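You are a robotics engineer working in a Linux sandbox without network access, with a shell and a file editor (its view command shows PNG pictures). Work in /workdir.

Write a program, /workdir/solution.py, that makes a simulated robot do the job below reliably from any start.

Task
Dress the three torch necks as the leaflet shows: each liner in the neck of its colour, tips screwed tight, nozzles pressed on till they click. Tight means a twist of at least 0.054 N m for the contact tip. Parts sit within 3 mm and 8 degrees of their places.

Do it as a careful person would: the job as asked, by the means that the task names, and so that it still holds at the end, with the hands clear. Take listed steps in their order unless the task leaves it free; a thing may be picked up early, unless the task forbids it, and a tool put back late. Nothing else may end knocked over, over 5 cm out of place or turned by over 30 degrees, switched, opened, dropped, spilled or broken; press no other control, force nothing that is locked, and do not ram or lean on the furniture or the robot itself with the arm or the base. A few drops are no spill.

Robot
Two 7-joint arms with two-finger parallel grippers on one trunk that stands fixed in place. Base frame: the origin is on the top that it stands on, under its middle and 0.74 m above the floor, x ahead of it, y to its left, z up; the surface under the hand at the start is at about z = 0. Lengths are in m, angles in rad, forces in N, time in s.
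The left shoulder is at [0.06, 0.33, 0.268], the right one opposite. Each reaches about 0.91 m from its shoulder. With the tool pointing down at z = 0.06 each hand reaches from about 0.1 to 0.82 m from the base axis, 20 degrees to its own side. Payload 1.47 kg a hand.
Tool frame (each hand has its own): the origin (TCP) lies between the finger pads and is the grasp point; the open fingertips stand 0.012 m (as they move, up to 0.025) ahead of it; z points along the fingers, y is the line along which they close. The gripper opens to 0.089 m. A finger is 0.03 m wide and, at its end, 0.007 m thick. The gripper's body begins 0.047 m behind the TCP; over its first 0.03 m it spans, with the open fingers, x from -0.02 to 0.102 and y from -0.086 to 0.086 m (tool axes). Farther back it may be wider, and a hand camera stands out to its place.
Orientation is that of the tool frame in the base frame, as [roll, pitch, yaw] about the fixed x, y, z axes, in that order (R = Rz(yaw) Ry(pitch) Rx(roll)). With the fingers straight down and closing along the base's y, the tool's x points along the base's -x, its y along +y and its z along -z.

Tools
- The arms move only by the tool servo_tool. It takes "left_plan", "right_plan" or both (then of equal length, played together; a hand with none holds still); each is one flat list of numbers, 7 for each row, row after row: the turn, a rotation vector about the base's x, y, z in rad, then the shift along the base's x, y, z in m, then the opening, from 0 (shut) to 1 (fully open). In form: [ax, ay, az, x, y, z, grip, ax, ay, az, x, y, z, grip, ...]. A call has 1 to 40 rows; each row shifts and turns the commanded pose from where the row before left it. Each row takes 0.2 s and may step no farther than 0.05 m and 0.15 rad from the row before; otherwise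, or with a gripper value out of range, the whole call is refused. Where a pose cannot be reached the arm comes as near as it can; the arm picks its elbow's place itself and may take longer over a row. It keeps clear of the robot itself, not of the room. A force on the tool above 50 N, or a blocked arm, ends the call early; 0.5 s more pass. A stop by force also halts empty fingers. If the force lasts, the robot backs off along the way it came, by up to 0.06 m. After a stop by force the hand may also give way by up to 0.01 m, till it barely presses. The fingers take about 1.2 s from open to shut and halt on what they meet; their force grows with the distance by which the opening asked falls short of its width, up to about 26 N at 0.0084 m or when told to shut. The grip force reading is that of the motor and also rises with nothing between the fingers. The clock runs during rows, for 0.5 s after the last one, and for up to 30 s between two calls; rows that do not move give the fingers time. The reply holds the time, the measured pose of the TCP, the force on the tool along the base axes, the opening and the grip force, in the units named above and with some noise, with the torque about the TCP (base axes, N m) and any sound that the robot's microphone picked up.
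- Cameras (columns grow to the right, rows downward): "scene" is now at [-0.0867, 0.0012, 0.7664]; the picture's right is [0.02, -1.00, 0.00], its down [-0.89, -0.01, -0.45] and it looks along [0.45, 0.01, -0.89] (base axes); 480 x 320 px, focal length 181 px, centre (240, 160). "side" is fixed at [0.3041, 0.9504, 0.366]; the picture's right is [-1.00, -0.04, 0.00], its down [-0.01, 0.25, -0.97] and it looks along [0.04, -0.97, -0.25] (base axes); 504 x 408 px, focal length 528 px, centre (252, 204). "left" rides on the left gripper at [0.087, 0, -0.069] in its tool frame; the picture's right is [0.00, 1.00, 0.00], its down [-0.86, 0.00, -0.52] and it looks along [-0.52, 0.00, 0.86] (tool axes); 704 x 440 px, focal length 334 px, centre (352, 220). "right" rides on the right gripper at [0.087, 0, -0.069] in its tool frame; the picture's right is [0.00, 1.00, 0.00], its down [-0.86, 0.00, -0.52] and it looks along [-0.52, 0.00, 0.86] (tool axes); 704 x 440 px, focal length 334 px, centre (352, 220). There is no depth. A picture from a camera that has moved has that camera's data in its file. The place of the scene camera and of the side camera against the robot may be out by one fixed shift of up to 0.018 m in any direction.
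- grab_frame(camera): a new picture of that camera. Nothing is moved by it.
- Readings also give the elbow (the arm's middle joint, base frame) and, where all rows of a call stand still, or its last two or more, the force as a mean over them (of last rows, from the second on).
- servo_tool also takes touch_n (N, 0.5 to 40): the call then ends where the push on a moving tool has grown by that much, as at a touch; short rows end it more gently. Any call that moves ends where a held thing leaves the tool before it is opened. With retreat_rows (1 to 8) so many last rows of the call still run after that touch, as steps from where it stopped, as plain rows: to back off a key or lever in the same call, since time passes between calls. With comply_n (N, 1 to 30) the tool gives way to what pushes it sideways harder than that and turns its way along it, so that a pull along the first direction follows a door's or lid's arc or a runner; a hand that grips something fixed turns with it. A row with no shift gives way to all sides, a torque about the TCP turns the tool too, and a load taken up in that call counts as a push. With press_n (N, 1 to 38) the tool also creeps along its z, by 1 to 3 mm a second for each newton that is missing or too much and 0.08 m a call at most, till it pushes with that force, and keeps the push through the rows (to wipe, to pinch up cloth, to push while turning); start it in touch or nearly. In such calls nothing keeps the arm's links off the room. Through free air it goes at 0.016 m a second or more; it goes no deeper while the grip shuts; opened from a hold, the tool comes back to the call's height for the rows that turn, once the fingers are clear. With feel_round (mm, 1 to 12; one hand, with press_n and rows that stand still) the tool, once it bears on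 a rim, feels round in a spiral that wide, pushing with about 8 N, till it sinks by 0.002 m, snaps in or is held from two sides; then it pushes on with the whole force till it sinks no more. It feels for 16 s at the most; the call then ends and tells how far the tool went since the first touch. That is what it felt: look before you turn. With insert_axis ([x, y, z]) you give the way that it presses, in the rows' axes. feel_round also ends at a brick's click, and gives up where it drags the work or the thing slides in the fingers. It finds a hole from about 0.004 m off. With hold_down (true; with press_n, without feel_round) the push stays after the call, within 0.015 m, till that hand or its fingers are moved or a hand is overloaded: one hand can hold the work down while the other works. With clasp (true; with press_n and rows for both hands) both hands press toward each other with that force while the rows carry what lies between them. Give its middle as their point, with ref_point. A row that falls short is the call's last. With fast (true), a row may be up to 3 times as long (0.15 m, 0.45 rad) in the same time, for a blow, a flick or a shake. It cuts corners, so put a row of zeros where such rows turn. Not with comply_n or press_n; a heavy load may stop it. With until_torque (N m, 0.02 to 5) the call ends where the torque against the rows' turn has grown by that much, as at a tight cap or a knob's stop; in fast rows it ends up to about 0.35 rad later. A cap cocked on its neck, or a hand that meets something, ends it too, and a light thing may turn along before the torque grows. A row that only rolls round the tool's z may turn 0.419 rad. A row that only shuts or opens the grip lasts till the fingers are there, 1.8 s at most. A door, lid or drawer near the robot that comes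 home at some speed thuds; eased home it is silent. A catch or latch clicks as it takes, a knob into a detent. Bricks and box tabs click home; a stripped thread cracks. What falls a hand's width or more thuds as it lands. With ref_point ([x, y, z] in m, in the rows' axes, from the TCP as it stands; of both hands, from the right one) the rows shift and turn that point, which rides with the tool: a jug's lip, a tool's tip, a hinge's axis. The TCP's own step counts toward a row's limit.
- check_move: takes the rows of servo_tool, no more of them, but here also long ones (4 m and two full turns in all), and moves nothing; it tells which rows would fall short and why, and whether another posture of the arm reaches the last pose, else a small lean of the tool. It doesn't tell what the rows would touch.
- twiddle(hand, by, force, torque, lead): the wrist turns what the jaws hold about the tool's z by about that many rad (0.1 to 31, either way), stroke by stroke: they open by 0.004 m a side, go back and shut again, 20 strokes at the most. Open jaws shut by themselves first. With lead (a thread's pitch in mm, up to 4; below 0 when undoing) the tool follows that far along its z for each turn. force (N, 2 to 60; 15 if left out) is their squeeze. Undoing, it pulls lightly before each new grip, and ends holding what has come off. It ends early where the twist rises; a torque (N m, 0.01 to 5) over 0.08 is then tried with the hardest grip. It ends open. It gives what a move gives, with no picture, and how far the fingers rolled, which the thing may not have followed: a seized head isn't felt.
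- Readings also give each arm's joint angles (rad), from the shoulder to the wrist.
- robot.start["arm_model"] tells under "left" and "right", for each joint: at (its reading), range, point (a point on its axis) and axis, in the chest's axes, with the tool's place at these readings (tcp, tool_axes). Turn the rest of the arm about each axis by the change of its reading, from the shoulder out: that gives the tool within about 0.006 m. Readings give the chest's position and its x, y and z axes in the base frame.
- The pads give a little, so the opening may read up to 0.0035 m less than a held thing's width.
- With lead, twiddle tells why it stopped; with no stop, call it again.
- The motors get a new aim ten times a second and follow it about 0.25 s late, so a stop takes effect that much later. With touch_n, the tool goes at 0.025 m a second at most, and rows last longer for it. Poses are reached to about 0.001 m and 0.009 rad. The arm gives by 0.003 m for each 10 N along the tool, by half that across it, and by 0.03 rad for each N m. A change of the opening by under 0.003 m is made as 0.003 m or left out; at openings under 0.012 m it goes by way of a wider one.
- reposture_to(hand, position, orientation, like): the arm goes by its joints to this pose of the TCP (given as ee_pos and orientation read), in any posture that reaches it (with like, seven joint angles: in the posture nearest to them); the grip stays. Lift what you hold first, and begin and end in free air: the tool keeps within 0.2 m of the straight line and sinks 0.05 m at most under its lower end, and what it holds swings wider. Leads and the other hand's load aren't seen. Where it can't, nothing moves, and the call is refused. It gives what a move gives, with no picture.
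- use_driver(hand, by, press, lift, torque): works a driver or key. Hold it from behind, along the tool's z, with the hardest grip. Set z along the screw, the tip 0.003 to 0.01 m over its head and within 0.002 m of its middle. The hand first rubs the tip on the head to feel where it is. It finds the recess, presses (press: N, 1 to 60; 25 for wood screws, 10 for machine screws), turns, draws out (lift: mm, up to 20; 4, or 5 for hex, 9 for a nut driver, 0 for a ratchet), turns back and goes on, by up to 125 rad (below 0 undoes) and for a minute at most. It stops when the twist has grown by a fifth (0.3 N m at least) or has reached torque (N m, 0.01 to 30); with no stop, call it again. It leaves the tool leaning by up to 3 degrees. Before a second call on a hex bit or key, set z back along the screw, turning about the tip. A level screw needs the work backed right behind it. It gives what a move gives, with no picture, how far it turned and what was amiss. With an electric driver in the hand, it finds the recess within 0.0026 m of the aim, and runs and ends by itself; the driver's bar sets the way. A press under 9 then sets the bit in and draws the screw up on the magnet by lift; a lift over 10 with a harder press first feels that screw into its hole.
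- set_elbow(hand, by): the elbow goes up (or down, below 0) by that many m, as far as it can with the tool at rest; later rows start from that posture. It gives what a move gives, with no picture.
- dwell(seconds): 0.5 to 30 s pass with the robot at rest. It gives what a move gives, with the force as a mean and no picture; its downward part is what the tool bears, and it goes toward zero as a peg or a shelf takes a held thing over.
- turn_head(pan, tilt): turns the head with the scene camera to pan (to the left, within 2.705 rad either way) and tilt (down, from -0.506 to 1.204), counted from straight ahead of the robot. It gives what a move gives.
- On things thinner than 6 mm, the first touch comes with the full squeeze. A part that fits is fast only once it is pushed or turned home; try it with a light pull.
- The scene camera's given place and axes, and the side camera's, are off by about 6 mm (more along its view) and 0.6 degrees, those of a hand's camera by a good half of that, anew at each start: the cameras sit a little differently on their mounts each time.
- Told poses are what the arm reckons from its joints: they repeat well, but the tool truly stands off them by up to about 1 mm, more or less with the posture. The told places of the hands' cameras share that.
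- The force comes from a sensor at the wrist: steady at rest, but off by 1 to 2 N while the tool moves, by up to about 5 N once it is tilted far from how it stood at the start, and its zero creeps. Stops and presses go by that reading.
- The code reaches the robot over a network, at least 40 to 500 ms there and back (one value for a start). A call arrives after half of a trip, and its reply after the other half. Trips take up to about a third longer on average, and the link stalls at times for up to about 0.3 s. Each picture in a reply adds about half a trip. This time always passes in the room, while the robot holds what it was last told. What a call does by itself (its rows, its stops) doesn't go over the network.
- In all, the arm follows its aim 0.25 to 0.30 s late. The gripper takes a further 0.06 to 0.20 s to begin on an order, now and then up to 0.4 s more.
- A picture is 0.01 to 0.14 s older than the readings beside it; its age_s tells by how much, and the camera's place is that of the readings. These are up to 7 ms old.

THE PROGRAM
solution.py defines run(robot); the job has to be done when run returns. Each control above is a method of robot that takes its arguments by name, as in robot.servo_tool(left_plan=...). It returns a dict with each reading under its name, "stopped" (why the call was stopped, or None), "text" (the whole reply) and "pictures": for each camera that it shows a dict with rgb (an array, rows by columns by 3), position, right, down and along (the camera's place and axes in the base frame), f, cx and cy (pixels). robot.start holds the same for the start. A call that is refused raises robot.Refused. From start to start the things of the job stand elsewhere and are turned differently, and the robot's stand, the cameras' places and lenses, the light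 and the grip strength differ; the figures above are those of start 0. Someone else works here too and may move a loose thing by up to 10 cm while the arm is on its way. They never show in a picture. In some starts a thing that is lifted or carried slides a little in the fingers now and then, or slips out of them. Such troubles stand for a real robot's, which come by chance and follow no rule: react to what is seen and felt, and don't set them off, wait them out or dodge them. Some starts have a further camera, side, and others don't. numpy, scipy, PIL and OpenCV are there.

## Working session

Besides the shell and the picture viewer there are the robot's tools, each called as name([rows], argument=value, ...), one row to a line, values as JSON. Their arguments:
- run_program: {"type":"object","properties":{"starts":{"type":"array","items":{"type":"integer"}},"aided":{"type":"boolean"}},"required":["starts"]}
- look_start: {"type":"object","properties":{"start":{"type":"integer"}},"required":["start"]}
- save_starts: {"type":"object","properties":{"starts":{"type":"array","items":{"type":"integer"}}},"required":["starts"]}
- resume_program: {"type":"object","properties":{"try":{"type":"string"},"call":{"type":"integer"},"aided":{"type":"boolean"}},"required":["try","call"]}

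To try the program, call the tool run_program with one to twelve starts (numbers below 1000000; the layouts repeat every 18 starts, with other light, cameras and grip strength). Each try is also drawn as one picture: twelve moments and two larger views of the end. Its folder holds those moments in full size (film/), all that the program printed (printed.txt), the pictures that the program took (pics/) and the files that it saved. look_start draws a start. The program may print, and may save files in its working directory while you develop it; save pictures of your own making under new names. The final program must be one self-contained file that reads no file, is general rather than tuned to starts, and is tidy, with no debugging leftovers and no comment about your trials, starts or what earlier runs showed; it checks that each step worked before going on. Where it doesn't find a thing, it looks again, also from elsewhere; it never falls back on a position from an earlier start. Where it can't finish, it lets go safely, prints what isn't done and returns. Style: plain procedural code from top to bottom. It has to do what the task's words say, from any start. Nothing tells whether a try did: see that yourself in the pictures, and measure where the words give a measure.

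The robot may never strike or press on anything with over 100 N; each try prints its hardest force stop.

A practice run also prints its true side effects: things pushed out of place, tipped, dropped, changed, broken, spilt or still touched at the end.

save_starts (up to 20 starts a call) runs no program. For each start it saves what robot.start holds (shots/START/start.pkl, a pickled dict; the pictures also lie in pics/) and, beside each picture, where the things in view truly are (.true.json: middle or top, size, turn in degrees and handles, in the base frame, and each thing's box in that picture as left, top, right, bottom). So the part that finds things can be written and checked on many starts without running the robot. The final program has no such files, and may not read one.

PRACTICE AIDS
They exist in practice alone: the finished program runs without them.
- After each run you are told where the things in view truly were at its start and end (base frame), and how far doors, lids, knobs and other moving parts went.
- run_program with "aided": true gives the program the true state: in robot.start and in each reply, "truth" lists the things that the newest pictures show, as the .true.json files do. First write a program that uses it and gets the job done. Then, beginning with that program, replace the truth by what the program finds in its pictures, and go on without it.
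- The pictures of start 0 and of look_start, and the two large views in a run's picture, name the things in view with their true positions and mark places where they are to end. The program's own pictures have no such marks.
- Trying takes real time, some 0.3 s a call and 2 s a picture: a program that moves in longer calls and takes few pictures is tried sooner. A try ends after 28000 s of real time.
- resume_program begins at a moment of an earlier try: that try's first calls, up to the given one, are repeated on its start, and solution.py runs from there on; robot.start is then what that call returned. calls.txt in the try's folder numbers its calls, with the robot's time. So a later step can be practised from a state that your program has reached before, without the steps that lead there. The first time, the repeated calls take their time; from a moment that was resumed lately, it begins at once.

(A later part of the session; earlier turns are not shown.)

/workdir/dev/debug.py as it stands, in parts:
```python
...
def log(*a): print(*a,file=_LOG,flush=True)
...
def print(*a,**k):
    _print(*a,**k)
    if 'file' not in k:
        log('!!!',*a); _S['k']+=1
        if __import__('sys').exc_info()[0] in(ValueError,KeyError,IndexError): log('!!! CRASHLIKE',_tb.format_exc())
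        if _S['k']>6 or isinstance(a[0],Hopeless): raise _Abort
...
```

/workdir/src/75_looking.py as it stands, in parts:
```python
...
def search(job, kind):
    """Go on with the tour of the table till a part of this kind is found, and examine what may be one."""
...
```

run_program(starts=[104,105,106,107,108,109,110,111,112,113,114,115], aided=true)

```text
start 104: the program ran to its end; ended at 1452 s after 735 calls; force stops 0; side effects: none; picture: runs/038_start104/film.png
truly, at the start (base frame, m): blue wire liner middle [0.355, 0.2, 0.029], turned -90.0 degrees; insulator ring middle [0.389, -0.184, 0.006], turned -63.0 degrees; gas diffuser middle [0.067, 0.128, 0.007], turned 64.0 degrees; red wire liner middle [0.355, 0.15, 0.029], turned -90.0 degrees; insulator ring middle [0.395, -0.128, 0.006], turned -123.0 degrees; gas diffuser middle [0.14, 0.063, 0.007], turned 136.0 degrees; yellow wire liner middle [0.355, 0.25, 0.029], turned -90.0 degrees; insulator ring middle [0.209, 0.233, 0.006], turned 178.0 degrees; gas diffuser middle [0.221, 0.276, 0.007], turned 67.0 degrees; contact tip middle [0.257, 0.144, 0.006], turned 53.0 degrees; plated nozzle middle [0.161, -0.016, 0.013], turned 127.0 degrees; contact tip middle [0.38, -0.259, 0.006], turned -180.0 degrees; plated nozzle middle [0.368, -0.065, 0.013], turned -81.0 degrees; contact tip middle [0.321, -0.285, 0.006], turned 99.0 degrees; plated nozzle middle [0.415, -0.405, 0.013], turned -178.0 degrees; leaflet middle [0.569, -0.001, 0.133], turned -100.0 degrees
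truly, at the end (base frame, m): insulator ring middle [0.29, -0.05, 0.098], turned -54.0 degrees; gas diffuser middle [0.29, -0.05, 0.111], turned 44.0 degrees; insulator ring middle [0.29, 0.035, 0.098], turned -13.0 degrees; gas diffuser middle [0.29, 0.035, 0.111], turned 144.0 degrees; insulator ring middle [0.29, -0.135, 0.098], turned 136.0 degrees; gas diffuser middle [0.29, -0.135, 0.111], turned -115.0 degrees; contact tip middle [0.29, -0.05, 0.137], turned -91.0 degrees; plated nozzle middle [0.29, 0.035, 0.131], turned -96.0 degrees; contact tip middle [0.29, 0.035, 0.137], turned 58.0 degrees; plated nozzle middle [0.289, -0.133, 0.132], turned 106.0 degrees; contact tip middle [0.29, -0.135, 0.137], turned 109.0 degrees; plated nozzle middle [0.29, -0.05, 0.131], turned 100.0 degrees
the left arm didn't keep to its way; trying again
All three necks are dressed.

start 105: the program ran to its end; ended at 1344 s after 732 calls; force stops 0; side effects: none; picture: runs/038_start105/film.png
truly, at the start (base frame, m): blue wire liner middle [0.405, 0.1, 0.029], turned -90.0 degrees; insulator ring middle [0.095, 0.123, 0.006], turned -145.0 degrees; gas diffuser middle [0.213, -0.137, 0.007], turned 89.0 degrees; red wire liner middle [0.405, 0.05, 0.029], turned -90.0 degrees; insulator ring middle [0.341, 0.051, 0.006], turned -69.0 degrees; gas diffuser middle [0.443, -0.139, 0.007], turned -109.0 degrees; yellow wire liner middle [0.405, 0.15, 0.029], turned -90.0 degrees; insulator ring middle [0.264, -0.155, 0.006], turned 50.0 degrees; gas diffuser middle [0.352, 0.201, 0.007], turned -155.0 degrees; contact tip middle [0.181, -0.241, 0.006], turned 168.0 degrees; plated nozzle middle [0.259, -0.406, 0.013], turned 16.0 degrees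; contact tip middle [0.194, -0.188, 0.006], turned 33.0 degrees; plated nozzle middle [0.156, -0.108, 0.013], turned 50.0 degrees; contact tip middle [0.329, -0.355, 0.006], turned 17.0 degrees; plated nozzle middle [0.403, -0.519, 0.013], turned 0.0 degrees; leaflet middle [0.617, -0.212, 0.133], turned -99.0 degrees
truly, at the end (base frame, m): blue wire liner middle [0.34, -0.064, 0.117], turned 129.0 degrees; insulator ring middle [0.34, -0.15, 0.098], turned -21.0 degrees; gas diffuser middle [0.34, -0.15, 0.111], turned 50.0 degrees; red wire liner middle [0.34, -0.149, 0.117], turned -108.0 degrees; insulator ring middle [0.34, -0.064, 0.098], turned -74.0 degrees; gas diffuser middle [0.34, -0.235, 0.111], turned 63.0 degrees; yellow wire liner middle [0.34, -0.235, 0.117], turned -126.0 degrees; insulator ring middle [0.339, -0.235, 0.098], turned 27.0 degrees; gas diffuser middle [0.34, -0.065, 0.111], turned 1.0 degrees; contact tip middle [0.34, -0.235, 0.137], turned 46.0 degrees; plated nozzle middle [0.34, -0.235, 0.131], turned 85.0 degrees; contact tip middle [0.34, -0.15, 0.137], turned 82.0 degrees; plated nozzle middle [0.34, -0.064, 0.131], turned 76.0 degrees; contact tip middle [0.34, -0.065, 0.137], turned 101.0 degrees; plated nozzle middle [0.34, -0.149, 0.131], turned 92.0 degrees
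All three necks are dressed.

start 106: the program ran to its end; ended at 1622 s after 760 calls; force stops 0; side effects: none; picture: runs/038_start106/film.png
truly, at the start (base frame, m): blue wire liner middle [0.405, 0.3, 0.029], turned -90.0 degrees; insulator ring middle [0.448, 0.096, 0.006], turned -17.0 degrees; gas diffuser middle [0.451, -0.04, 0.007], turned 136.0 degrees; red wire liner middle [0.405, 0.25, 0.029], turned -90.0 degrees; insulator ring middle [0.21, 0.054, 0.006], turned 165.0 degrees; gas diffuser middle [0.395, 0.473, 0.007], turned -123.0 degrees; yellow wire liner middle [0.405, 0.35, 0.029], turned -90.0 degrees; insulator ring middle [0.348, 0.273, 0.006], turned -52.0 degrees; gas diffuser middle [0.129, 0.222, 0.007], turned -42.0 degrees; contact tip middle [0.283, -0.05, 0.006], turned 32.0 degrees; plated nozzle middle [0.192, -0.017, 0.013], turned -32.0 degrees; contact tip middle [0.42, -0.189, 0.006], turned 98.0 degrees; plated nozzle middle [0.18, -0.271, 0.013], turned -130.0 degrees; contact tip middle [0.412, -0.286, 0.006], turned -115.0 degrees; plated nozzle middle [0.324, -0.147, 0.013], turned -6.0 degrees; leaflet middle [0.633, 0.027, 0.133], turned -92.0 degrees
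truly, at the end (base frame, m): blue wire liner middle [0.34, 0.135, 0.117], turned 109.0 degrees; insulator ring middle [0.34, 0.05, 0.098], turned -161.0 degrees; gas diffuser middle [0.341, 0.05, 0.111], turned -23.0 degrees; red wire liner middle [0.339, 0.05, 0.117], turned 54.0 degrees; insulator ring middle [0.34, -0.035, 0.098], turned 171.0 degrees; gas diffuser middle [0.34, 0.135, 0.111], turned 167.0 degrees; yellow wire liner middle [0.34, -0.035, 0.117], turned 38.0 degrees; insulator ring middle [0.34, 0.135, 0.098], turned -106.0 degrees; gas diffuser middle [0.34, -0.035, 0.111], turned 171.0 degrees; contact tip middle [0.34, 0.05, 0.137], turned 105.0 degrees; plated nozzle middle [0.34, 0.049, 0.131], turned -87.0 degrees; plated nozzle middle [0.34, -0.035, 0.131], turned 88.0 degrees; plated nozzle middle [0.34, 0.135, 0.131], turned -96.0 degrees
the red liner left the fingers; trying again
the yellow liner left the fingers; trying again
the diffuser left the fingers; trying again
the tip left the fingers; trying again
All three necks are dressed.

start 107: the program ran to its end; ended at 1578 s after 738 calls; force stops 0; side effects: none; picture: runs/038_start107/film.png
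truly, at the start (base frame, m): blue wire liner middle [0.405, 0.1, 0.029], turned -90.0 degrees; insulator ring middle [0.173, -0.159, 0.006], turned 128.0 degrees; gas diffuser middle [0.164, -0.241, 0.007], turned -92.0 degrees; red wire liner middle [0.405, 0.05, 0.029], turned -90.0 degrees; insulator ring middle [0.341, 0.085, 0.006], turned -53.0 degrees; gas diffuser middle [0.398, 0.26, 0.007], turned 0.0 degrees; yellow wire liner middle [0.405, 0.15, 0.029], turned -90.0 degrees; insulator ring middle [0.339, 0.133, 0.006], turned 121.0 degrees; gas diffuser middle [0.179, -0.203, 0.007], turned 168.0 degrees; contact tip middle [0.263, -0.092, 0.006], turned 123.0 degrees; plated nozzle middle [0.216, -0.389, 0.013], turned -17.0 degrees; contact tip middle [0.25, -0.514, 0.006], turned -45.0 degrees; plated nozzle middle [0.458, -0.058, 0.013], turned 134.0 degrees; contact tip middle [0.467, -0.384, 0.006], turned 26.0 degrees; plated nozzle middle [0.443, -0.303, 0.013], turned 93.0 degrees; leaflet middle [0.615, -0.119, 0.133], turned -93.0 degrees
truly, at the end (base frame, m): insulator ring middle [0.34, -0.235, 0.098], turned 47.0 degrees; gas diffuser middle [0.34, -0.235, 0.111], turned 34.0 degrees; insulator ring middle [0.34, -0.065, 0.098], turned -121.0 degrees; gas diffuser middle [0.34, -0.065, 0.111], turned -53.0 degrees; insulator ring middle [0.34, -0.15, 0.098], turned 100.0 degrees; gas diffuser middle [0.34, -0.15, 0.111], turned -66.0 degrees; contact tip middle [0.34, -0.065, 0.137], turned 95.0 degrees; plated nozzle middle [0.34, -0.234, 0.131], turned 94.0 degrees; contact tip middle [0.34, -0.235, 0.137], turned 100.0 degrees; plated nozzle middle [0.34, -0.15, 0.131], turned 100.0 degrees; contact tip middle [0.34, -0.15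, 0.137], turned -88.0 degrees; plated nozzle middle [0.34, -0.066, 0.131], turned 91.0 degrees
All three necks are dressed.

start 108: the program ran to its end; ended at 1691 s after 742 calls; force stops 0; side effects: none; picture: runs/038_start108/film.png
truly, at the start (base frame, m): blue wire liner middle [0.405, 0.3, 0.029], turned -90.0 degrees; insulator ring middle [0.471, -0.028, 0.006], turned 171.0 degrees; gas diffuser middle [0.512, 0.34, 0.007], turned 4.0 degrees; red wire liner middle [0.405, 0.25, 0.029], turned -90.0 degrees; insulator ring middle [0.235, 0.213, 0.006], turned 19.0 degrees; gas diffuser middle [0.465, 0.307, 0.007], turned 158.0 degrees; yellow wire liner middle [0.405, 0.35, 0.029], turned -90.0 degrees; insulator ring middle [0.254, 0.375, 0.006], turned 44.0 degrees; gas diffuser middle [0.474, 0.145, 0.007], turned 175.0 degrees; contact tip middle [0.183, 0.0, 0.006], turned -104.0 degrees; plated nozzle middle [0.361, -0.248, 0.013], turned 172.0 degrees; contact tip middle [0.261, -0.163, 0.006], turned 114.0 degrees; plated nozzle middle [0.109, -0.22, 0.013], turned -59.0 degrees; contact tip middle [0.18, -0.356, 0.006], turned -160.0 degrees; plated nozzle middle [0.293, 0.012, 0.013], turned 71.0 degrees; leaflet middle [0.614, 0.065, 0.133], turned -87.0 degrees
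truly, at the end (base frame, m): blue wire liner middle [0.34, 0.135, 0.117], turned 101.0 degrees; insulator ring middle [0.34, 0.135, 0.098], turned 166.0 degrees; gas diffuser middle [0.34, -0.035, 0.111], turned -51.0 degrees; red wire liner middle [0.34, 0.05, 0.117], turned -110.0 degrees; insulator ring middle [0.341, 0.05, 0.098], turned 175.0 degrees; gas diffuser middle [0.34, 0.05, 0.111], turned 116.0 degrees; yellow wire liner middle [0.34, -0.035, 0.117], turned -140.0 degrees; insulator ring middle [0.34, -0.034, 0.098], turned -145.0 degrees; gas diffuser middle [0.34, 0.135, 0.111], turned 152.0 degrees; contact tip middle [0.34, 0.05, 0.137], turned 94.0 degrees; plated nozzle middle [0.34, 0.135, 0.131], turned 94.0 degrees; contact tip middle [0.34, 0.135, 0.137], turned -93.0 degrees; plated nozzle middle [0.34, 0.05, 0.131], turned 80.0 degrees; contact tip middle [0.34, -0.035, 0.137], turned 103.0 degrees; plated nozzle middle [0.339, -0.035, 0.131], turned 99.0 degrees
All three necks are dressed.

start 109: the program ran to its end; ended at 1501 s after 797 calls; force stops 0; side effects: none; picture: runs/038_start109/film.png
truly, at the start (base frame, m): blue wire liner middle [0.305, 0.15, 0.029], turned -90.0 degrees; insulator ring middle [0.399, 0.249, 0.006], turned -96.0 degrees; gas diffuser middle [0.128, 0.197, 0.007], turned -66.0 degrees; red wire liner middle [0.305, 0.1, 0.029], turned -90.0 degrees; insulator ring middle [0.253, 0.199, 0.006], turned 57.0 degrees; gas diffuser middle [0.321, -0.117, 0.007], turned -143.0 degrees; yellow wire liner middle [0.305, 0.2, 0.029], turned -90.0 degrees; insulator ring middle [0.035, -0.106, 0.006], turned 149.0 degrees; gas diffuser middle [0.138, -0.031, 0.007], turned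 3.0 degrees; contact tip middle [0.332, -0.397, 0.006], turned 102.0 degrees; plated nozzle middle [0.227, -0.305, 0.013], turned -169.0 degrees; contact tip middle [0.32, -0.311, 0.006], turned 142.0 degrees; plated nozzle middle [0.354, -0.224, 0.013], turned -179.0 degrees; contact tip middle [0.237, -0.36, 0.006], turned -123.0 degrees; plated nozzle middle [0.152, -0.303, 0.013], turned -91.0 degrees; leaflet middle [0.478, -0.127, 0.133], turned -86.0 degrees
truly, at the end (base frame, m): blue wire liner middle [0.24, -0.015, 0.117], turned 130.0 degrees; insulator ring middle [0.24, -0.015, 0.098], turned -111.0 degrees; gas diffuser middle [0.24, -0.1, 0.111], turned 94.0 degrees; red wire liner middle [0.24, -0.1, 0.117], turned -104.0 degrees; insulator ring middle [0.24, -0.1, 0.098], turned -144.0 degrees; gas diffuser middle [0.24, -0.185, 0.111], turned -150.0 degrees; yellow wire liner middle [0.24, -0.185, 0.117], turned -154.0 degrees; insulator ring middle [0.24, -0.185, 0.098], turned -12.0 degrees; gas diffuser middle [0.24, -0.015, 0.111], turned 27.0 degrees; contact tip middle [0.24, -0.1, 0.137], turned 90.0 degrees; plated nozzle middle [0.239, -0.099, 0.131], turned -104.0 degrees; contact tip middle [0.24, -0.015, 0.137], turned 100.0 degrees; plated nozzle middle [0.24, -0.014, 0.131], turned 108.0 degrees; contact tip middle [0.24, -0.185, 0.137], turned -89.0 degrees; plated nozzle middle [0.239, -0.186, 0.131], turned 180.0 degrees
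the right arm didn't keep to its way; trying again
the left arm didn't keep to its way; trying again
All three necks are dressed.

start 110: the program ran to its end; ended at 1859 s after 835 calls; force stops 0; side effects: none; picture: runs/038_start110/film.png
truly, at the start (base frame, m): blue wire liner middle [0.305, 0.25, 0.029], turned -90.0 degrees; insulator ring middle [0.093, 0.011, 0.006], turned -86.0 degrees; gas diffuser middle [0.054, 0.214, 0.007], turned 115.0 degrees; red wire liner middle [0.305, 0.2, 0.029], turned -90.0 degrees; insulator ring middle [0.115, 0.198, 0.006], turned -164.0 degrees; gas diffuser middle [0.261, 0.204, 0.007], turned 71.0 degrees; yellow wire liner middle [0.305, 0.3, 0.029], turned -90.0 degrees; insulator ring middle [0.257, 0.381, 0.006], turned -71.0 degrees; contact tip middle [0.407, -0.164, 0.006], turned -5.0 degrees; plated nozzle middle [0.002, -0.183, 0.013], turned -40.0 degrees; contact tip middle [0.159, -0.106, 0.006], turned -57.0 degrees; plated nozzle middle [0.339, 0.094, 0.013], turned 133.0 degrees; contact tip middle [0.446, -0.255, 0.006], turned -50.0 degrees; plated nozzle middle [0.237, -0.223, 0.013], turned -33.0 degrees; leaflet middle [0.518, 0.105, 0.133], turned -99.0 degrees
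truly, at the end (base frame, m): insulator ring middle [0.239, -0.085, 0.098], turned -151.0 degrees; gas diffuser middle [0.24, -0.085, 0.111], turned 0.0 degrees; insulator ring middle [0.24, 0.0, 0.098], turned -28.0 degrees; gas diffuser middle [0.24, 0.085, 0.111], turned -116.0 degrees; insulator ring middle [0.24, 0.085, 0.098], turned 145.0 degrees; contact tip middle [0.24, 0.0, 0.137], turned 100.0 degrees; plated nozzle middle [0.24, -0.085, 0.132], turned -105.0 degrees; contact tip middle [0.24, -0.085, 0.137], turned 70.0 degrees; plated nozzle middle [0.24, 0.085, 0.131], turned -90.0 degrees; contact tip middle [0.24, 0.085, 0.137], turned 98.0 degrees; plated nozzle middle [0.24, 0.0, 0.131], turned -84.0 degrees
the ring left the fingers; trying again
the ring isn't to be seen on the blue neck
the right arm didn't keep to its way; trying again
the fingers missed the ring; trying again
the tip left the fingers; trying again
the left arm didn't keep to its way; trying again
All three necks are dressed.

start 111: the program ran to its end; ended at 1579 s after 849 calls; force stops 0; side effects: none; picture: runs/038_start111/film.png
truly, at the start (base frame, m): blue wire liner middle [0.405, 0.2, 0.029], turned -90.0 degrees; insulator ring middle [0.341, 0.164, 0.006], turned -113.0 degrees; gas diffuser middle [0.152, 0.36, 0.007], turned 75.0 degrees; red wire liner middle [0.405, 0.15, 0.029], turned -90.0 degrees; insulator ring middle [0.222, -0.077, 0.006], turned 162.0 degrees; gas diffuser middle [0.195, 0.007, 0.007], turned -133.0 degrees; yellow wire liner middle [0.405, 0.25, 0.029], turned -90.0 degrees; insulator ring middle [0.348, 0.299, 0.006], turned 113.0 degrees; gas diffuser middle [0.172, 0.305, 0.007], turned 117.0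 degrees; contact tip middle [0.439, 0.028, 0.006], turned 2.0 degrees; plated nozzle middle [0.106, -0.158, 0.013], turned 6.0 degrees; contact tip middle [0.214, -0.293, 0.006], turned -45.0 degrees; plated nozzle middle [0.457, -0.128, 0.013], turned 109.0 degrees; contact tip middle [0.242, -0.16, 0.006], turned -170.0 degrees; plated nozzle middle [0.426, -0.245, 0.013], turned -23.0 degrees; leaflet middle [0.622, -0.075, 0.133], turned -81.0 degrees
truly, at the end (base frame, m): blue wire liner middle [0.34, 0.035, 0.117], turned 98.0 degrees; insulator ring middle [0.34, -0.049, 0.098], turned -134.0 degrees; gas diffuser middle [0.34, -0.135, 0.111], turned -115.0 degrees; red wire liner middle [0.34, -0.05, 0.117], turned -105.0 degrees; insulator ring middle [0.34, 0.035, 0.098], turned -178.0 degrees; gas diffuser middle [0.34, 0.035, 0.111], turned -113.0 degrees; yellow wire liner middle [0.34, -0.134, 0.117], turned -138.0 degrees; insulator ring middle [0.34, -0.134, 0.098], turned 61.0 degrees; gas diffuser middle [0.34, -0.049, 0.111], turned -40.0 degrees; contact tip middle [0.34, -0.135, 0.137], turned 38.0 degrees; plated nozzle middle [0.34, -0.136, 0.131], turned 59.0 degrees; contact tip middle [0.34, -0.05, 0.137], turned 104.0 degrees; plated nozzle middle [0.34, -0.049, 0.131], turned -76.0 degrees; contact tip middle [0.34, 0.035, 0.137], turned 94.0 degrees; plated nozzle middle [0.34, 0.035, 0.131], turned -89.0 degrees
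the tip left the fingers; trying again
the tip left the fingers; trying again
the nozzle left the fingers; trying again
All three necks are dressed.

start 112: the program ran to its end; ended at 1749 s after 841 calls; force stops 0; side effects: none; picture: runs/038_start112/film.png
truly, at the start (base frame, m): blue wire liner middle [0.305, 0.25, 0.029], turned -90.0 degrees; insulator ring middle [0.243, 0.178, 0.006], turned -11.0 degrees; gas diffuser middle [0.329, 0.065, 0.007], turned 32.0 degrees; red wire liner middle [0.305, 0.2, 0.029], turned -90.0 degrees; insulator ring middle [0.097, 0.07, 0.006], turned -75.0 degrees; gas diffuser middle [0.101, 0.202, 0.007], turned -28.0 degrees; yellow wire liner middle [0.305, 0.3, 0.029], turned -90.0 degrees; insulator ring middle [0.174, 0.055, 0.006], turned -98.0 degrees; gas diffuser middle [0.244, 0.224, 0.007], turned 72.0 degrees; contact tip middle [0.185, -0.212, 0.006], turned -167.0 degrees; plated nozzle middle [0.393, -0.383, 0.013], turned 155.0 degrees; contact tip middle [0.369, -0.208, 0.006], turned 164.0 degrees; plated nozzle middle [0.249, -0.319, 0.013], turned 27.0 degrees; contact tip middle [0.342, 0.013, 0.006], turned -43.0 degrees; plated nozzle middle [0.087, -0.074, 0.013], turned 174.0 degrees; leaflet middle [0.525, -0.084, 0.133], turned -93.0 degrees
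truly, at the end (base frame, m): blue wire liner middle [0.24, 0.085, 0.117], turned -37.0 degrees; insulator ring middle [0.24, 0.085, 0.098], turned 97.0 degrees; gas diffuser middle [0.24, 0.085, 0.111], turned -156.0 degrees; red wire liner middle [0.24, 0.0, 0.117], turned -74.0 degrees; insulator ring middle [0.24, 0.001, 0.098], turned -85.0 degrees; gas diffuser middle [0.24, -0.085, 0.111], turned 166.0 degrees; yellow wire liner middle [0.24, -0.085, 0.117], turned 40.0 degrees; insulator ring middle [0.24, -0.085, 0.098], turned -104.0 degrees; gas diffuser middle [0.24, 0.0, 0.111], turned 64.0 degrees; contact tip middle [0.24, 0.085, 0.137], turned -117.0 degrees; plated nozzle middle [0.24, 0.085, 0.131], turned 97.0 degrees; contact tip middle [0.24, 0.0, 0.137], turned -109.0 degrees; plated nozzle middle [0.24, -0.085, 0.132], turned -87.0 degrees; contact tip middle [0.24, -0.085, 0.137], turned -99.0 degrees; plated nozzle middle [0.24, 0.0, 0.132], turned -98.0 degrees
the fingers missed the tip; trying again
the nozzle left the fingers; trying again
the nozzle left the fingers; trying again
the nozzle isn't to be seen on the yellow neck
All three necks are dressed.

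start 113: the program ran to its end; ended at 1536 s after 817 calls; force stops 0; side effects: none; picture: runs/038_start113/film.png
truly, at the start (base frame, m): blue wire liner middle [0.405, 0.2, 0.029], turned -90.0 degrees; insulator ring middle [0.238, 0.081, 0.006], turned -75.0 degrees; gas diffuser middle [0.441, -0.072, 0.007], turned 140.0 degrees; red wire liner middle [0.405, 0.15, 0.029], turned -90.0 degrees; insulator ring middle [0.242, 0.194, 0.006], turned 43.0 degrees; gas diffuser middle [0.146, 0.017, 0.007], turned -83.0 degrees; yellow wire liner middle [0.405, 0.25, 0.029], turned -90.0 degrees; insulator ring middle [0.091, 0.102, 0.006], turned -151.0 degrees; gas diffuser middle [0.2, 0.305, 0.007], turned -90.0 degrees; contact tip middle [0.203, -0.038, 0.006], turned 50.0 degrees; plated nozzle middle [0.201, -0.443, 0.013], turned 41.0 degrees; contact tip middle [0.175, -0.204, 0.006], turned -122.0 degrees; plated nozzle middle [0.249, -0.249, 0.013], turned -125.0 degrees; contact tip middle [0.201, -0.101, 0.006], turned 162.0 degrees; plated nozzle middle [0.339, -0.303, 0.013], turned 70.0 degrees; leaflet middle [0.591, 0.026, 0.133], turned -92.0 degrees
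truly, at the end (base frame, m): blue wire liner middle [0.339, 0.035, 0.117], turned 99.0 degrees; insulator ring middle [0.34, 0.035, 0.098], turned 65.0 degrees; gas diffuser middle [0.34, -0.05, 0.111], turned 178.0 degrees; red wire liner middle [0.34, -0.05, 0.117], turned -107.0 degrees; insulator ring middle [0.34, -0.05, 0.098], turned 38.0 degrees; gas diffuser middle [0.34, 0.035, 0.111], turned -49.0 degrees; yellow wire liner middle [0.34, -0.135, 0.117], turned 32.0 degrees; insulator ring middle [0.34, -0.135, 0.098], turned -162.0 degrees; gas diffuser middle [0.34, -0.135, 0.111], turned 79.0 degrees; contact tip middle [0.34, 0.035, 0.137], turned -89.0 degrees; plated nozzle middle [0.34, -0.134, 0.131], turned -92.0 degrees; contact tip middle [0.34, -0.05, 0.137], turned 81.0 degrees; plated nozzle middle [0.34, -0.05, 0.131], turned 77.0 degrees; contact tip middle [0.34, -0.135, 0.137], turned 79.0 degrees; plated nozzle middle [0.34, 0.034, 0.132], turned -71.0 degrees
the yellow liner left the fingers; trying again
the fingers missed the tip; trying again
All three necks are dressed.

start 114: the program ran to its end; ended at 1670 s after 789 calls; force stops 0; side effects: none; picture: runs/038_start114/film.png
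truly, at the start (base frame, m): blue wire liner middle [0.355, 0.15, 0.029], turned -90.0 degrees; insulator ring middle [0.468, 0.062, 0.006], turned -154.0 degrees; red wire liner middle [0.355, 0.1, 0.029], turned -90.0 degrees; insulator ring middle [0.172, 0.021, 0.006], turned -93.0 degrees; gas diffuser middle [0.185, -0.142, 0.007], turned 151.0 degrees; yellow wire liner middle [0.355, 0.2, 0.029], turned -90.0 degrees; insulator ring middle [0.453, 0.206, 0.006], turned 178.0 degrees; gas diffuser middle [0.414, 0.004, 0.007], turned -90.0 degrees; contact tip middle [0.222, -0.374, 0.006], turned -16.0 degrees; plated nozzle middle [0.399, -0.282, 0.013], turned -158.0 degrees; contact tip middle [0.401, -0.101, 0.006], turned -30.0 degrees; plated nozzle middle [0.183, -0.184, 0.013], turned 1.0 degrees; contact tip middle [0.422, -0.382, 0.006], turned 142.0 degrees; plated nozzle middle [0.114, -0.411, 0.013], turned -160.0 degrees; leaflet middle [0.571, -0.198, 0.133], turned -90.0 degrees
truly, at the end (base frame, m): insulator ring middle [0.29, -0.015, 0.098], turned 119.0 degrees; insulator ring middle [0.29, -0.1, 0.098], turned -72.0 degrees; gas diffuser middle [0.29, -0.185, 0.111], turned 67.0 degrees; insulator ring middle [0.29, -0.185, 0.098], turned 143.0 degrees; gas diffuser middle [0.29, -0.015, 0.111], turned -113.0 degrees; contact tip middle [0.29, -0.185, 0.137], turned -101.0 degrees; plated nozzle middle [0.29, -0.1, 0.131], turned -99.0 degrees; contact tip middle [0.29, -0.015, 0.137], turned 92.0 degrees; plated nozzle middle [0.29, -0.015, 0.131], turned -96.0 degrees; contact tip middle [0.29, -0.1, 0.137], turned 102.0 degrees; plated nozzle middle [0.29, -0.185, 0.131], turned 133.0 degrees
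the nozzle isn't as it was seen before; trying again
the nozzle isn't as it was seen before; trying again
All three necks are dressed.

start 115: the program ran to its end; ended at 1705 s after 816 calls; force stops 0; side effects: none; picture: runs/038_start115/film.png
truly, at the start (base frame, m): blue wire liner middle [0.355, 0.25, 0.029], turned -90.0 degrees; insulator ring middle [0.385, 0.065, 0.006], turned -27.0 degrees; gas diffuser middle [0.3, 0.187, 0.007], turned 50.0 degrees; red wire liner middle [0.355, 0.2, 0.029], turned -90.0 degrees; insulator ring middle [0.481, 0.304, 0.006], turned 78.0 degrees; gas diffuser middle [0.28, 0.253, 0.007], turned -69.0 degrees; yellow wire liner middle [0.355, 0.3, 0.029], turned -90.0 degrees; insulator ring middle [0.133, 0.163, 0.006], turned -68.0 degrees; gas diffuser middle [0.212, 0.403, 0.007], turned -20.0 degrees; contact tip middle [0.277, -0.198, 0.006], turned -163.0 degrees; plated nozzle middle [0.262, -0.326, 0.013], turned 100.0 degrees; contact tip middle [0.222, -0.104, 0.006], turned -99.0 degrees; plated nozzle middle [0.14, -0.14, 0.013], turned 168.0 degrees; contact tip middle [0.344, -0.16, 0.006], turned 28.0 degrees; plated nozzle middle [0.141, -0.395, 0.013], turned -93.0 degrees; leaflet middle [0.55, -0.089, 0.133], turned -83.0 degrees
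truly, at the end (base frame, m): blue wire liner middle [0.29, 0.085, 0.117], turned 116.0 degrees; insulator ring middle [0.29, -0.085, 0.098], turned 4.0 degrees; gas diffuser middle [0.29, 0.085, 0.111], turned 42.0 degrees; red wire liner middle [0.289, 0.0, 0.117], turned 49.0 degrees; insulator ring middle [0.29, 0.085, 0.098], turned 28.0 degrees; gas diffuser middle [0.29, 0.0, 0.111], turned -76.0 degrees; yellow wire liner middle [0.29, -0.085, 0.117], turned -139.0 degrees; insulator ring middle [0.29, 0.0, 0.098], turned 59.0 degrees; gas diffuser middle [0.29, -0.085, 0.111], turned 139.0 degrees; contact tip middle [0.29, 0.085, 0.137], turned -117.0 degrees; plated nozzle middle [0.29, 0.0, 0.131], turned 86.0 degrees; contact tip middle [0.29, 0.0, 0.137], turned 105.0 degrees; plated nozzle middle [0.29, 0.085, 0.131], turned -107.0 degrees; contact tip middle [0.29, -0.085, 0.137], turned 95.0 degrees; plated nozzle middle [0.29, -0.085, 0.131], turned 108.0 degrees
the red liner left the fingers; trying again
the tip left the fingers; trying again
the tip lay where no grasp fits; trying again
All three necks are dressed.
```

```bash
cd /workdir; grep -l "CRASH\|leant on" runs/038_*/log.txt; for r in 104 109 110; do grep -n -B4 "didn't keep" runs/038_start$r/log.txt | cut -c1-330; done; tail -5 runs/038_start104/log.txt | cut -c1-600; cat runs/038_start104/printed.txt | head; sed -n 60,100p dev/debug.py
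```

```text
443-   plan tip [ 382. -260.] ('pass', 'right', 2.1, 'tilt 0')
444-  328 repos l 537.1 [341.2 -15.5 529.1] F [0.9, 0.4, -0.1] Tz 0.03 w 0.0889  e [ 0.8 -0.1 -0.5] [ 0. -1. -4.]  
445-  329 repos l 538.9 [186.5 215.3 710.2] F [0.8, 0.8, -0.5] Tz -0.02 w 0.0889  e [-0.3 -0.4 -0.2] [-4. -2. -2.]  
446-  330 repos l 543.1 [-48.9 460.1 694.9] F [1.0, 2.0, -0.6] Tz -0.16 w 0.0889  e [-0.1  0.1 -0. ] [ 0.  4. -4.] (array([-0.7 , -0.27, -1.83,  0.75,  1.21,  2.75,  0.95]), array([ 0.72, -0.89,  0.64,  0.77, -1.08,  2.68,  2.49])) 
447:!!! the left arm didn't keep to its way; trying again
315-bring_to_neck left diffuser blue
316-  234 repos l 360.0 [138.6 -31.3 240.4] F [0.2, 0.3, -0.1] Tz 0.0 w 0.0196  e [-0.3  0.2  0.4] [-1.  0. -3.]  
317-  235 repos l 361.7 [242.4 -15.2 192.1] F [0.0, 0.3, 0.1] Tz 0.0 w 0.0196  e [ 0.8 -0.1  0.3] [-5. -2.  3.]  
318-  236 repos r 368.6 [  20.8 -582.7  532. ] F [-0.1, 0.4, -0.3] Tz 0.03 w 0.0887  e [-0.4 -0.3  0. ] [-1.  2.  3.] (array([-2.88, -0.55,  0.46,  1.52, -2.66, -1.65,  2.25]), array([-1.18, -0.91, -0.11,  1.99, -0.38,  1.64,  0.01])) 
319:!!! the right arm didn't keep to its way; trying again
--
457-  344 repos l 537.3 [331.  -83.5 429.3] F [0.0, 0.8, 0.3] Tz 0.07 w 0.0887  e [ 0.1 -0.3 -0.7] [ 5. -2. -3.]  
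458-  345 repos l 539.7 [500.6 331.  563.4] F [-0.1, -0.4, 0.8] Tz 0.0 w 0.0887  e [ 0.8 -1.1 -0.5] [ 3. -1.  3.]  
459-  346 repos l 542.1 [215.2 643.1 690. ] F [0.9, -1.0, -0.3] Tz 0.1 w 0.0887  e [ 1.1  0.4 -0.2] [ 0. -2. -2.]  
460-  347 repos l 545.3 [-154.4  495.   769.7] F [1.1, 0.4, -1.1] Tz 0.15 w 0.0887  e [ 0.   0.2 -0.3] [-0.  1.  2.] (array([-2.13, -0.83, -0.33,  1.64,  0.44,  1.22, -0.46]), array([-1.54, -1.  , -0.34,  1.65, -0.19,  1.16, -0.05])) 
461:!!! the left arm didn't keep to its way; trying again
216-  154 repos l 318.7 [ 50.1 710.3 339.8] F [-0.1, -0.2, -0.1] Tz 0.0 w 0.0166  e [ 1.4  0.5 -0.2] [-2.  2. -0.]  
217-  155 servo r 320.6 [324.    1.3 161.4] F [-0.6, 0.5, 0.2] Tz 0.02 w 0.0368  e [ 0.4  0.  -0.1] [3. 2. 0.]  
218-  156 repos r 324.0 [382.7 -85.2 455.1] F [-0.7, 0.3, 0.4] Tz -0.03 w 0.0368  e [ 0.1  0.8 -0.8] [2. 3. 1.]  
219-  157 repos r 326.6 [ 250.6 -338.5  733. ] F [-0.5, 0.1, 0.0] Tz -0.04 w 0.0368  e [ 0.1  1.1 -0.6] [ 0.  0. -1.] (array([-0.79, -0.85, -0.15,  1.57,  0.85,  1.78, -0.45]), array([ 0.56, -1.01, -0.11,  1.63, -0.25,  1.47,  0.32])) 
220:!!! the right arm didn't keep to its way; trying again
--
990-pass_over left
991-  764 repos l 1723.4 [ 165.3 -126.1  112.3] F [-0.5, 0.6, -0.1] Tz 0.04 w 0.0256  e [0.5 0.4 0. ] [ 3.  3. -1.]  
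992-  765 repos l 1726.0 [370.3 -63.8 739.4] F [0.7, 2.6, -1.2] Tz -0.3 w 0.0256  e [-0.7 -1.  -0.8] [-1. -1. -1.]  
993-  766 repos l 1729.4 [  13.2  566.  1064.7] F [-1.4, 2.6, -1.2] Tz -0.17 w 0.0256  e [ 2.3 -0.5 -0.1] [ 4. -2.  0.] (array([ 0.02, -0.69, -0.69,  1.06,  1.61,  0.76, -1.64]), array([ 0.69, -0.97, -0.27,  1.16,  0.28,  0.3 , -1.19])) 
994:!!! the left arm didn't keep to its way; trying again
  735 repos r 1452.1 [  50.  -709.6  340.3] F [-0.7, -0.8, 0.4] Tz -0.01 w 0.0889  e [1.  0.2 0.3] [-2. -4.  1.]  
make_safe
make_safe
!!! All three necks are dressed.
cpu 152 wall 1372
the left arm didn't keep to its way; trying again
All three necks are dressed.
for _n in('pick','pass_over','put_down','bring_to_neck','set_on','finish','push_home','screw_tight','make_safe','examine'): _wrap(_n)
def _b(job,kind,colour): log('=====',kind,colour,'after call',_S['n'],'cpu',round(_tm.process_time()),'wall',round(_tm.time()-_T0)); _S['k']=0; _dump('dress',job,kind,colour)
_wrap('dress',None,_b); _wrap('new_job',lambda r,*a:_S.update(job=r),_nop)
def _a(r,job):
    log('necks',{c:_mm(p[:2]) for c,p in job['necks'].items()})
    for p in sorted(job['parts'],key=lambda p:p['kind']): log('   part',p['kind'],_mm(middle(p['kind'],p['pose']),0),p['pose'][:3,2].round(2),round(p['fit'],2))
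_wrap('survey',_a)
def _a(r,job,view):
    if view['n']>40:
        for p in job['parts']:
            c=middle(p['kind'],p['pose'])
            if p['seen'] and (norm(c-eye(view))<.19 or p['fit']<SURE): log('   part',p['kind'],_mm(c),'yaw %.0f rise %.2f'%(np.degrees(np.arctan2(p['pose'][1,2],p['pose'][0,2])),p['pose'][2,2]),'seen %.2f fit %.2f'%(p['seen'],p['fit']),_near(p['kind'],c))
_wrap('update_parts',_a,lambda job,view:_dump('update',job,view))
_wrap('plan_shove',lambda s,job,part:log('   shove',part['kind'],_mm(middle(part['kind'],part['pose'])),s and (s[0],_mm(s[3],0),s[2][:3,2].round(2))),_nop)
_wrap('plan_grasp',lambda g,job,part,**k:log('   plan',part['kind'],_mm(middle(part['kind'],part['pose'])[:2],0),g and (g['use'],g['hand'],round(float(g['cost']),1),'tilt %.0f'%np.degrees(np.arccos(-g['tool'][2,2])))),_nop)
def _a(r,job,hand,views):
    H=job['held'][hand]; T=shifted(tool_pose(job,hand),job['bias'].get(hand,0))@H['pose']; c=middle(H['kind'],T)
    log('   gauge fit %.2f'%r,'in tool',_mm(H['pose'][:3,3]),H['pose'][:3,2].round(3),'moved',_mm(H['pose'][:3,3]-_S['was'][:3,3]),'foot',_mm(T[:3,3]),T[:3,2].round(3),'bias',{h[0]:_mm(b) for h,b in job['bias'].items()},_near(H['kind'],c))
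def _b(job,hand,views): _S['was']=job['held'][hand]['pose']; _dump('gauge',job,hand,views)
_wrap('gauge',_a,_b)
_wrap('lower',lambda r,job,hand,*d:log('   lowered to',_mm(foot_of(job,hand)),_near(job['held'][hand]['kind'],foot_of(job,hand))),_nop)
_wrap('height_on_neck',lambda r,job,kind,colour,views:log('   lift',r and _mm(r),_near(kind,job['necks'][colour]+(SEATS[kind]+length(kind)/2)*Z)),lambda job,kind,colour,views:_dump('height',job,kind,colour,views))
_wrap('free_fit',lambda r,views,kind,T:log('   free fit %.2f'%r[1],_mm(middle(kind,r[0])),r[0][:3,2].round(2),_near(kind,middle(kind,r[0]))),lambda views,kind,T:_dump('free',views,kind,T))
_print=print
def print(*a,**k):
    _print(*a,**k)
    if 'file' not in k:
        log('!!!',*a); _S['k']+=1
        if __import__('sys').exc_info()[0] in(ValueError,KeyError,IndexError): log('!!! CRASHLIKE',_tb.format_exc())
        if _S['k']>6 or isinstance(a[0],Hopeless): raise _Abort
class _Abort(BaseException): pass
_run=run
def run(robot):
    try: _run(_Robot(robot))
    except _Abort: pass
    except Exception: log("!!! CRASH",_tb.format_exc())
    finally: log('cpu',round(_tm.process_time()),'wall',round(_tm.time()-_T0))
```

```bash
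cd /workdir && for R in 026 028 035 038; do echo $R keep: $(cat runs/${R}_*/log.txt | grep -c "didn't keep") high: $(cat runs/${R}_*/log.txt | python3 -c "
import sys,re
n=0
for l in sys.stdin:
    m=re.search(r'repos . [\d.]+ \[([^\]]*)\]',l)
    if m and float(m.group(1).split()[2])>480: n+=1
print(n)") repos: $(cat runs/${R}_*/log.txt | grep -c " repos "); done
python3 - <<'EOF'
import re,glob
for f in sorted(glob.glob('/workdir/runs/038_*/log.txt')):
    L=open(f).read().split('\n'); last=''; prev=-9
    for i,l in enumerate(L):
        if l and not l.startswith(' '): last=l
        m=re.search(r'(\d+) repos (.) [\d.]+ \[([^\]]*)\]',l)
        if m and float(m.group(3).split()[2])>480:
            if i>prev+3: print(f[-16:-8],m.group(1),m.group(2),m.group(3),'|',last)
            prev=i
EOF
```

```text
026 keep: 10 high: 87 repos: 3493
028 keep: 18 high: 83 repos: 3160
035 keep: 1 high: 35 repos: 3235
038 keep: 5 high: 133 repos: 3691
start104 305 l  65.3 733.2 606.8 | bring_to_neck right diffuser yellow
start104 328 l 341.2 -15.5 529.1 | pick tip
start104 332 l -39.5 589.  632.7 | pick tip
start104 367 r  197.8 -641.1  506.7 | bring_to_neck left tip blue
start104 397 r  403.9 -384.6  726.2 | pick tip
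start104 433 l 260.5 666.2 498.9 | bring_to_neck right tip red
start105 186 l 313.9 429.1 553.8 | pick ring
start105 457 l 243.5   4.8 802.4 | pass_over left
start106 357 l 143.1 447.8 619.9 | pick tip
start106 515 r  126.3 -575.5  492.1 | bring_to_neck left tip yellow
start108 251 r  321. -412.  546. | pick diffuser
start108 435 r 499.3 -60.7 664.1 | pick tip
start109 236 r   20.8 -582.7  532.  | bring_to_neck left diffuser blue
start109 238 r   40.2 -665.   558.4 | bring_to_neck left diffuser blue
start109 250 r  310.8 -595.2  491.5 | bring_to_neck left diffuser blue
start109 271 l 227.1 154.7 490.6 | pick diffuser
start109 292 l 283.3 181.  493.2 | bring_to_neck right diffuser red
start109 309 l 405.8  95.  609.7 | pick diffuser
start109 327 l 335.9 -49.9 576.6 | bring_to_neck right diffuser yellow
start109 345 l 500.6 331.  563.4 | pick tip
start109 381 r  279.4 -514.   505.3 | bring_to_neck left tip blue
start109 448 r    0.5 -461.9  486.2 | bring_to_neck left tip red
start109 723 r  481.8 -501.9  485.9 | examine
start110 157 r  250.6 -338.5  733.  | pick ring
start110 172 r  506.1 -532.4  606.  | bring_to_neck left ring blue
start110 195 l  64.1 796.9 534.9 | pick ring
start110 398 l 466.7 124.8 561.1 | pick tip
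start110 515 r  329.3 -720.1  554.3 | bring_to_neck left tip red
start110 543 r  506.7 -189.9  593.9 | scan [ 159. -106.    0.] 3 0
start110 547 r  411.4 -613.2  532.3 | scan [220. -75.  10.] 1 0
start110 755 l 528.5  15.7 650.6 | pick nozzle
start110 765 l 370.3 -63.8 739.4 | pass_over left
start110 767 l 496.  366.2 722.5 | pass_over left
start110 790 l 219.9 779.1 495.2 | bring_to_neck right nozzle yellow
start111 581 l 446.9 434.3 510.  | pick nozzle
start111 807 l 407.4 560.4 515.2 | bring_to_neck right nozzle yellow
start112 218 l  455.3 -134.5  607.9 | pick diffuser
start112 301 l 334.8 -85.1 490.9 | bring_to_neck right diffuser yellow
start112 413 l  61.1 778.  535.1 | pick tip
start112 455 l 344.3 156.  571.4 | bring_to_neck right tip red
start112 570 l 438.9 208.3 927.7 | pick nozzle
start113 335 l 509.5 178.6 859.  | pick tip
start113 665 l 525.4 -85.  813.7 | pass_over left
start114 523 l 580.8 -21.9 487.6 | pass_over left
start115 218 l 433.6 427.8 695.8 | bring_to_neck right ring yellow
start115 486 r  458.3 -186.8  666.8 | scan [180.  59.   0.] 3 0
```

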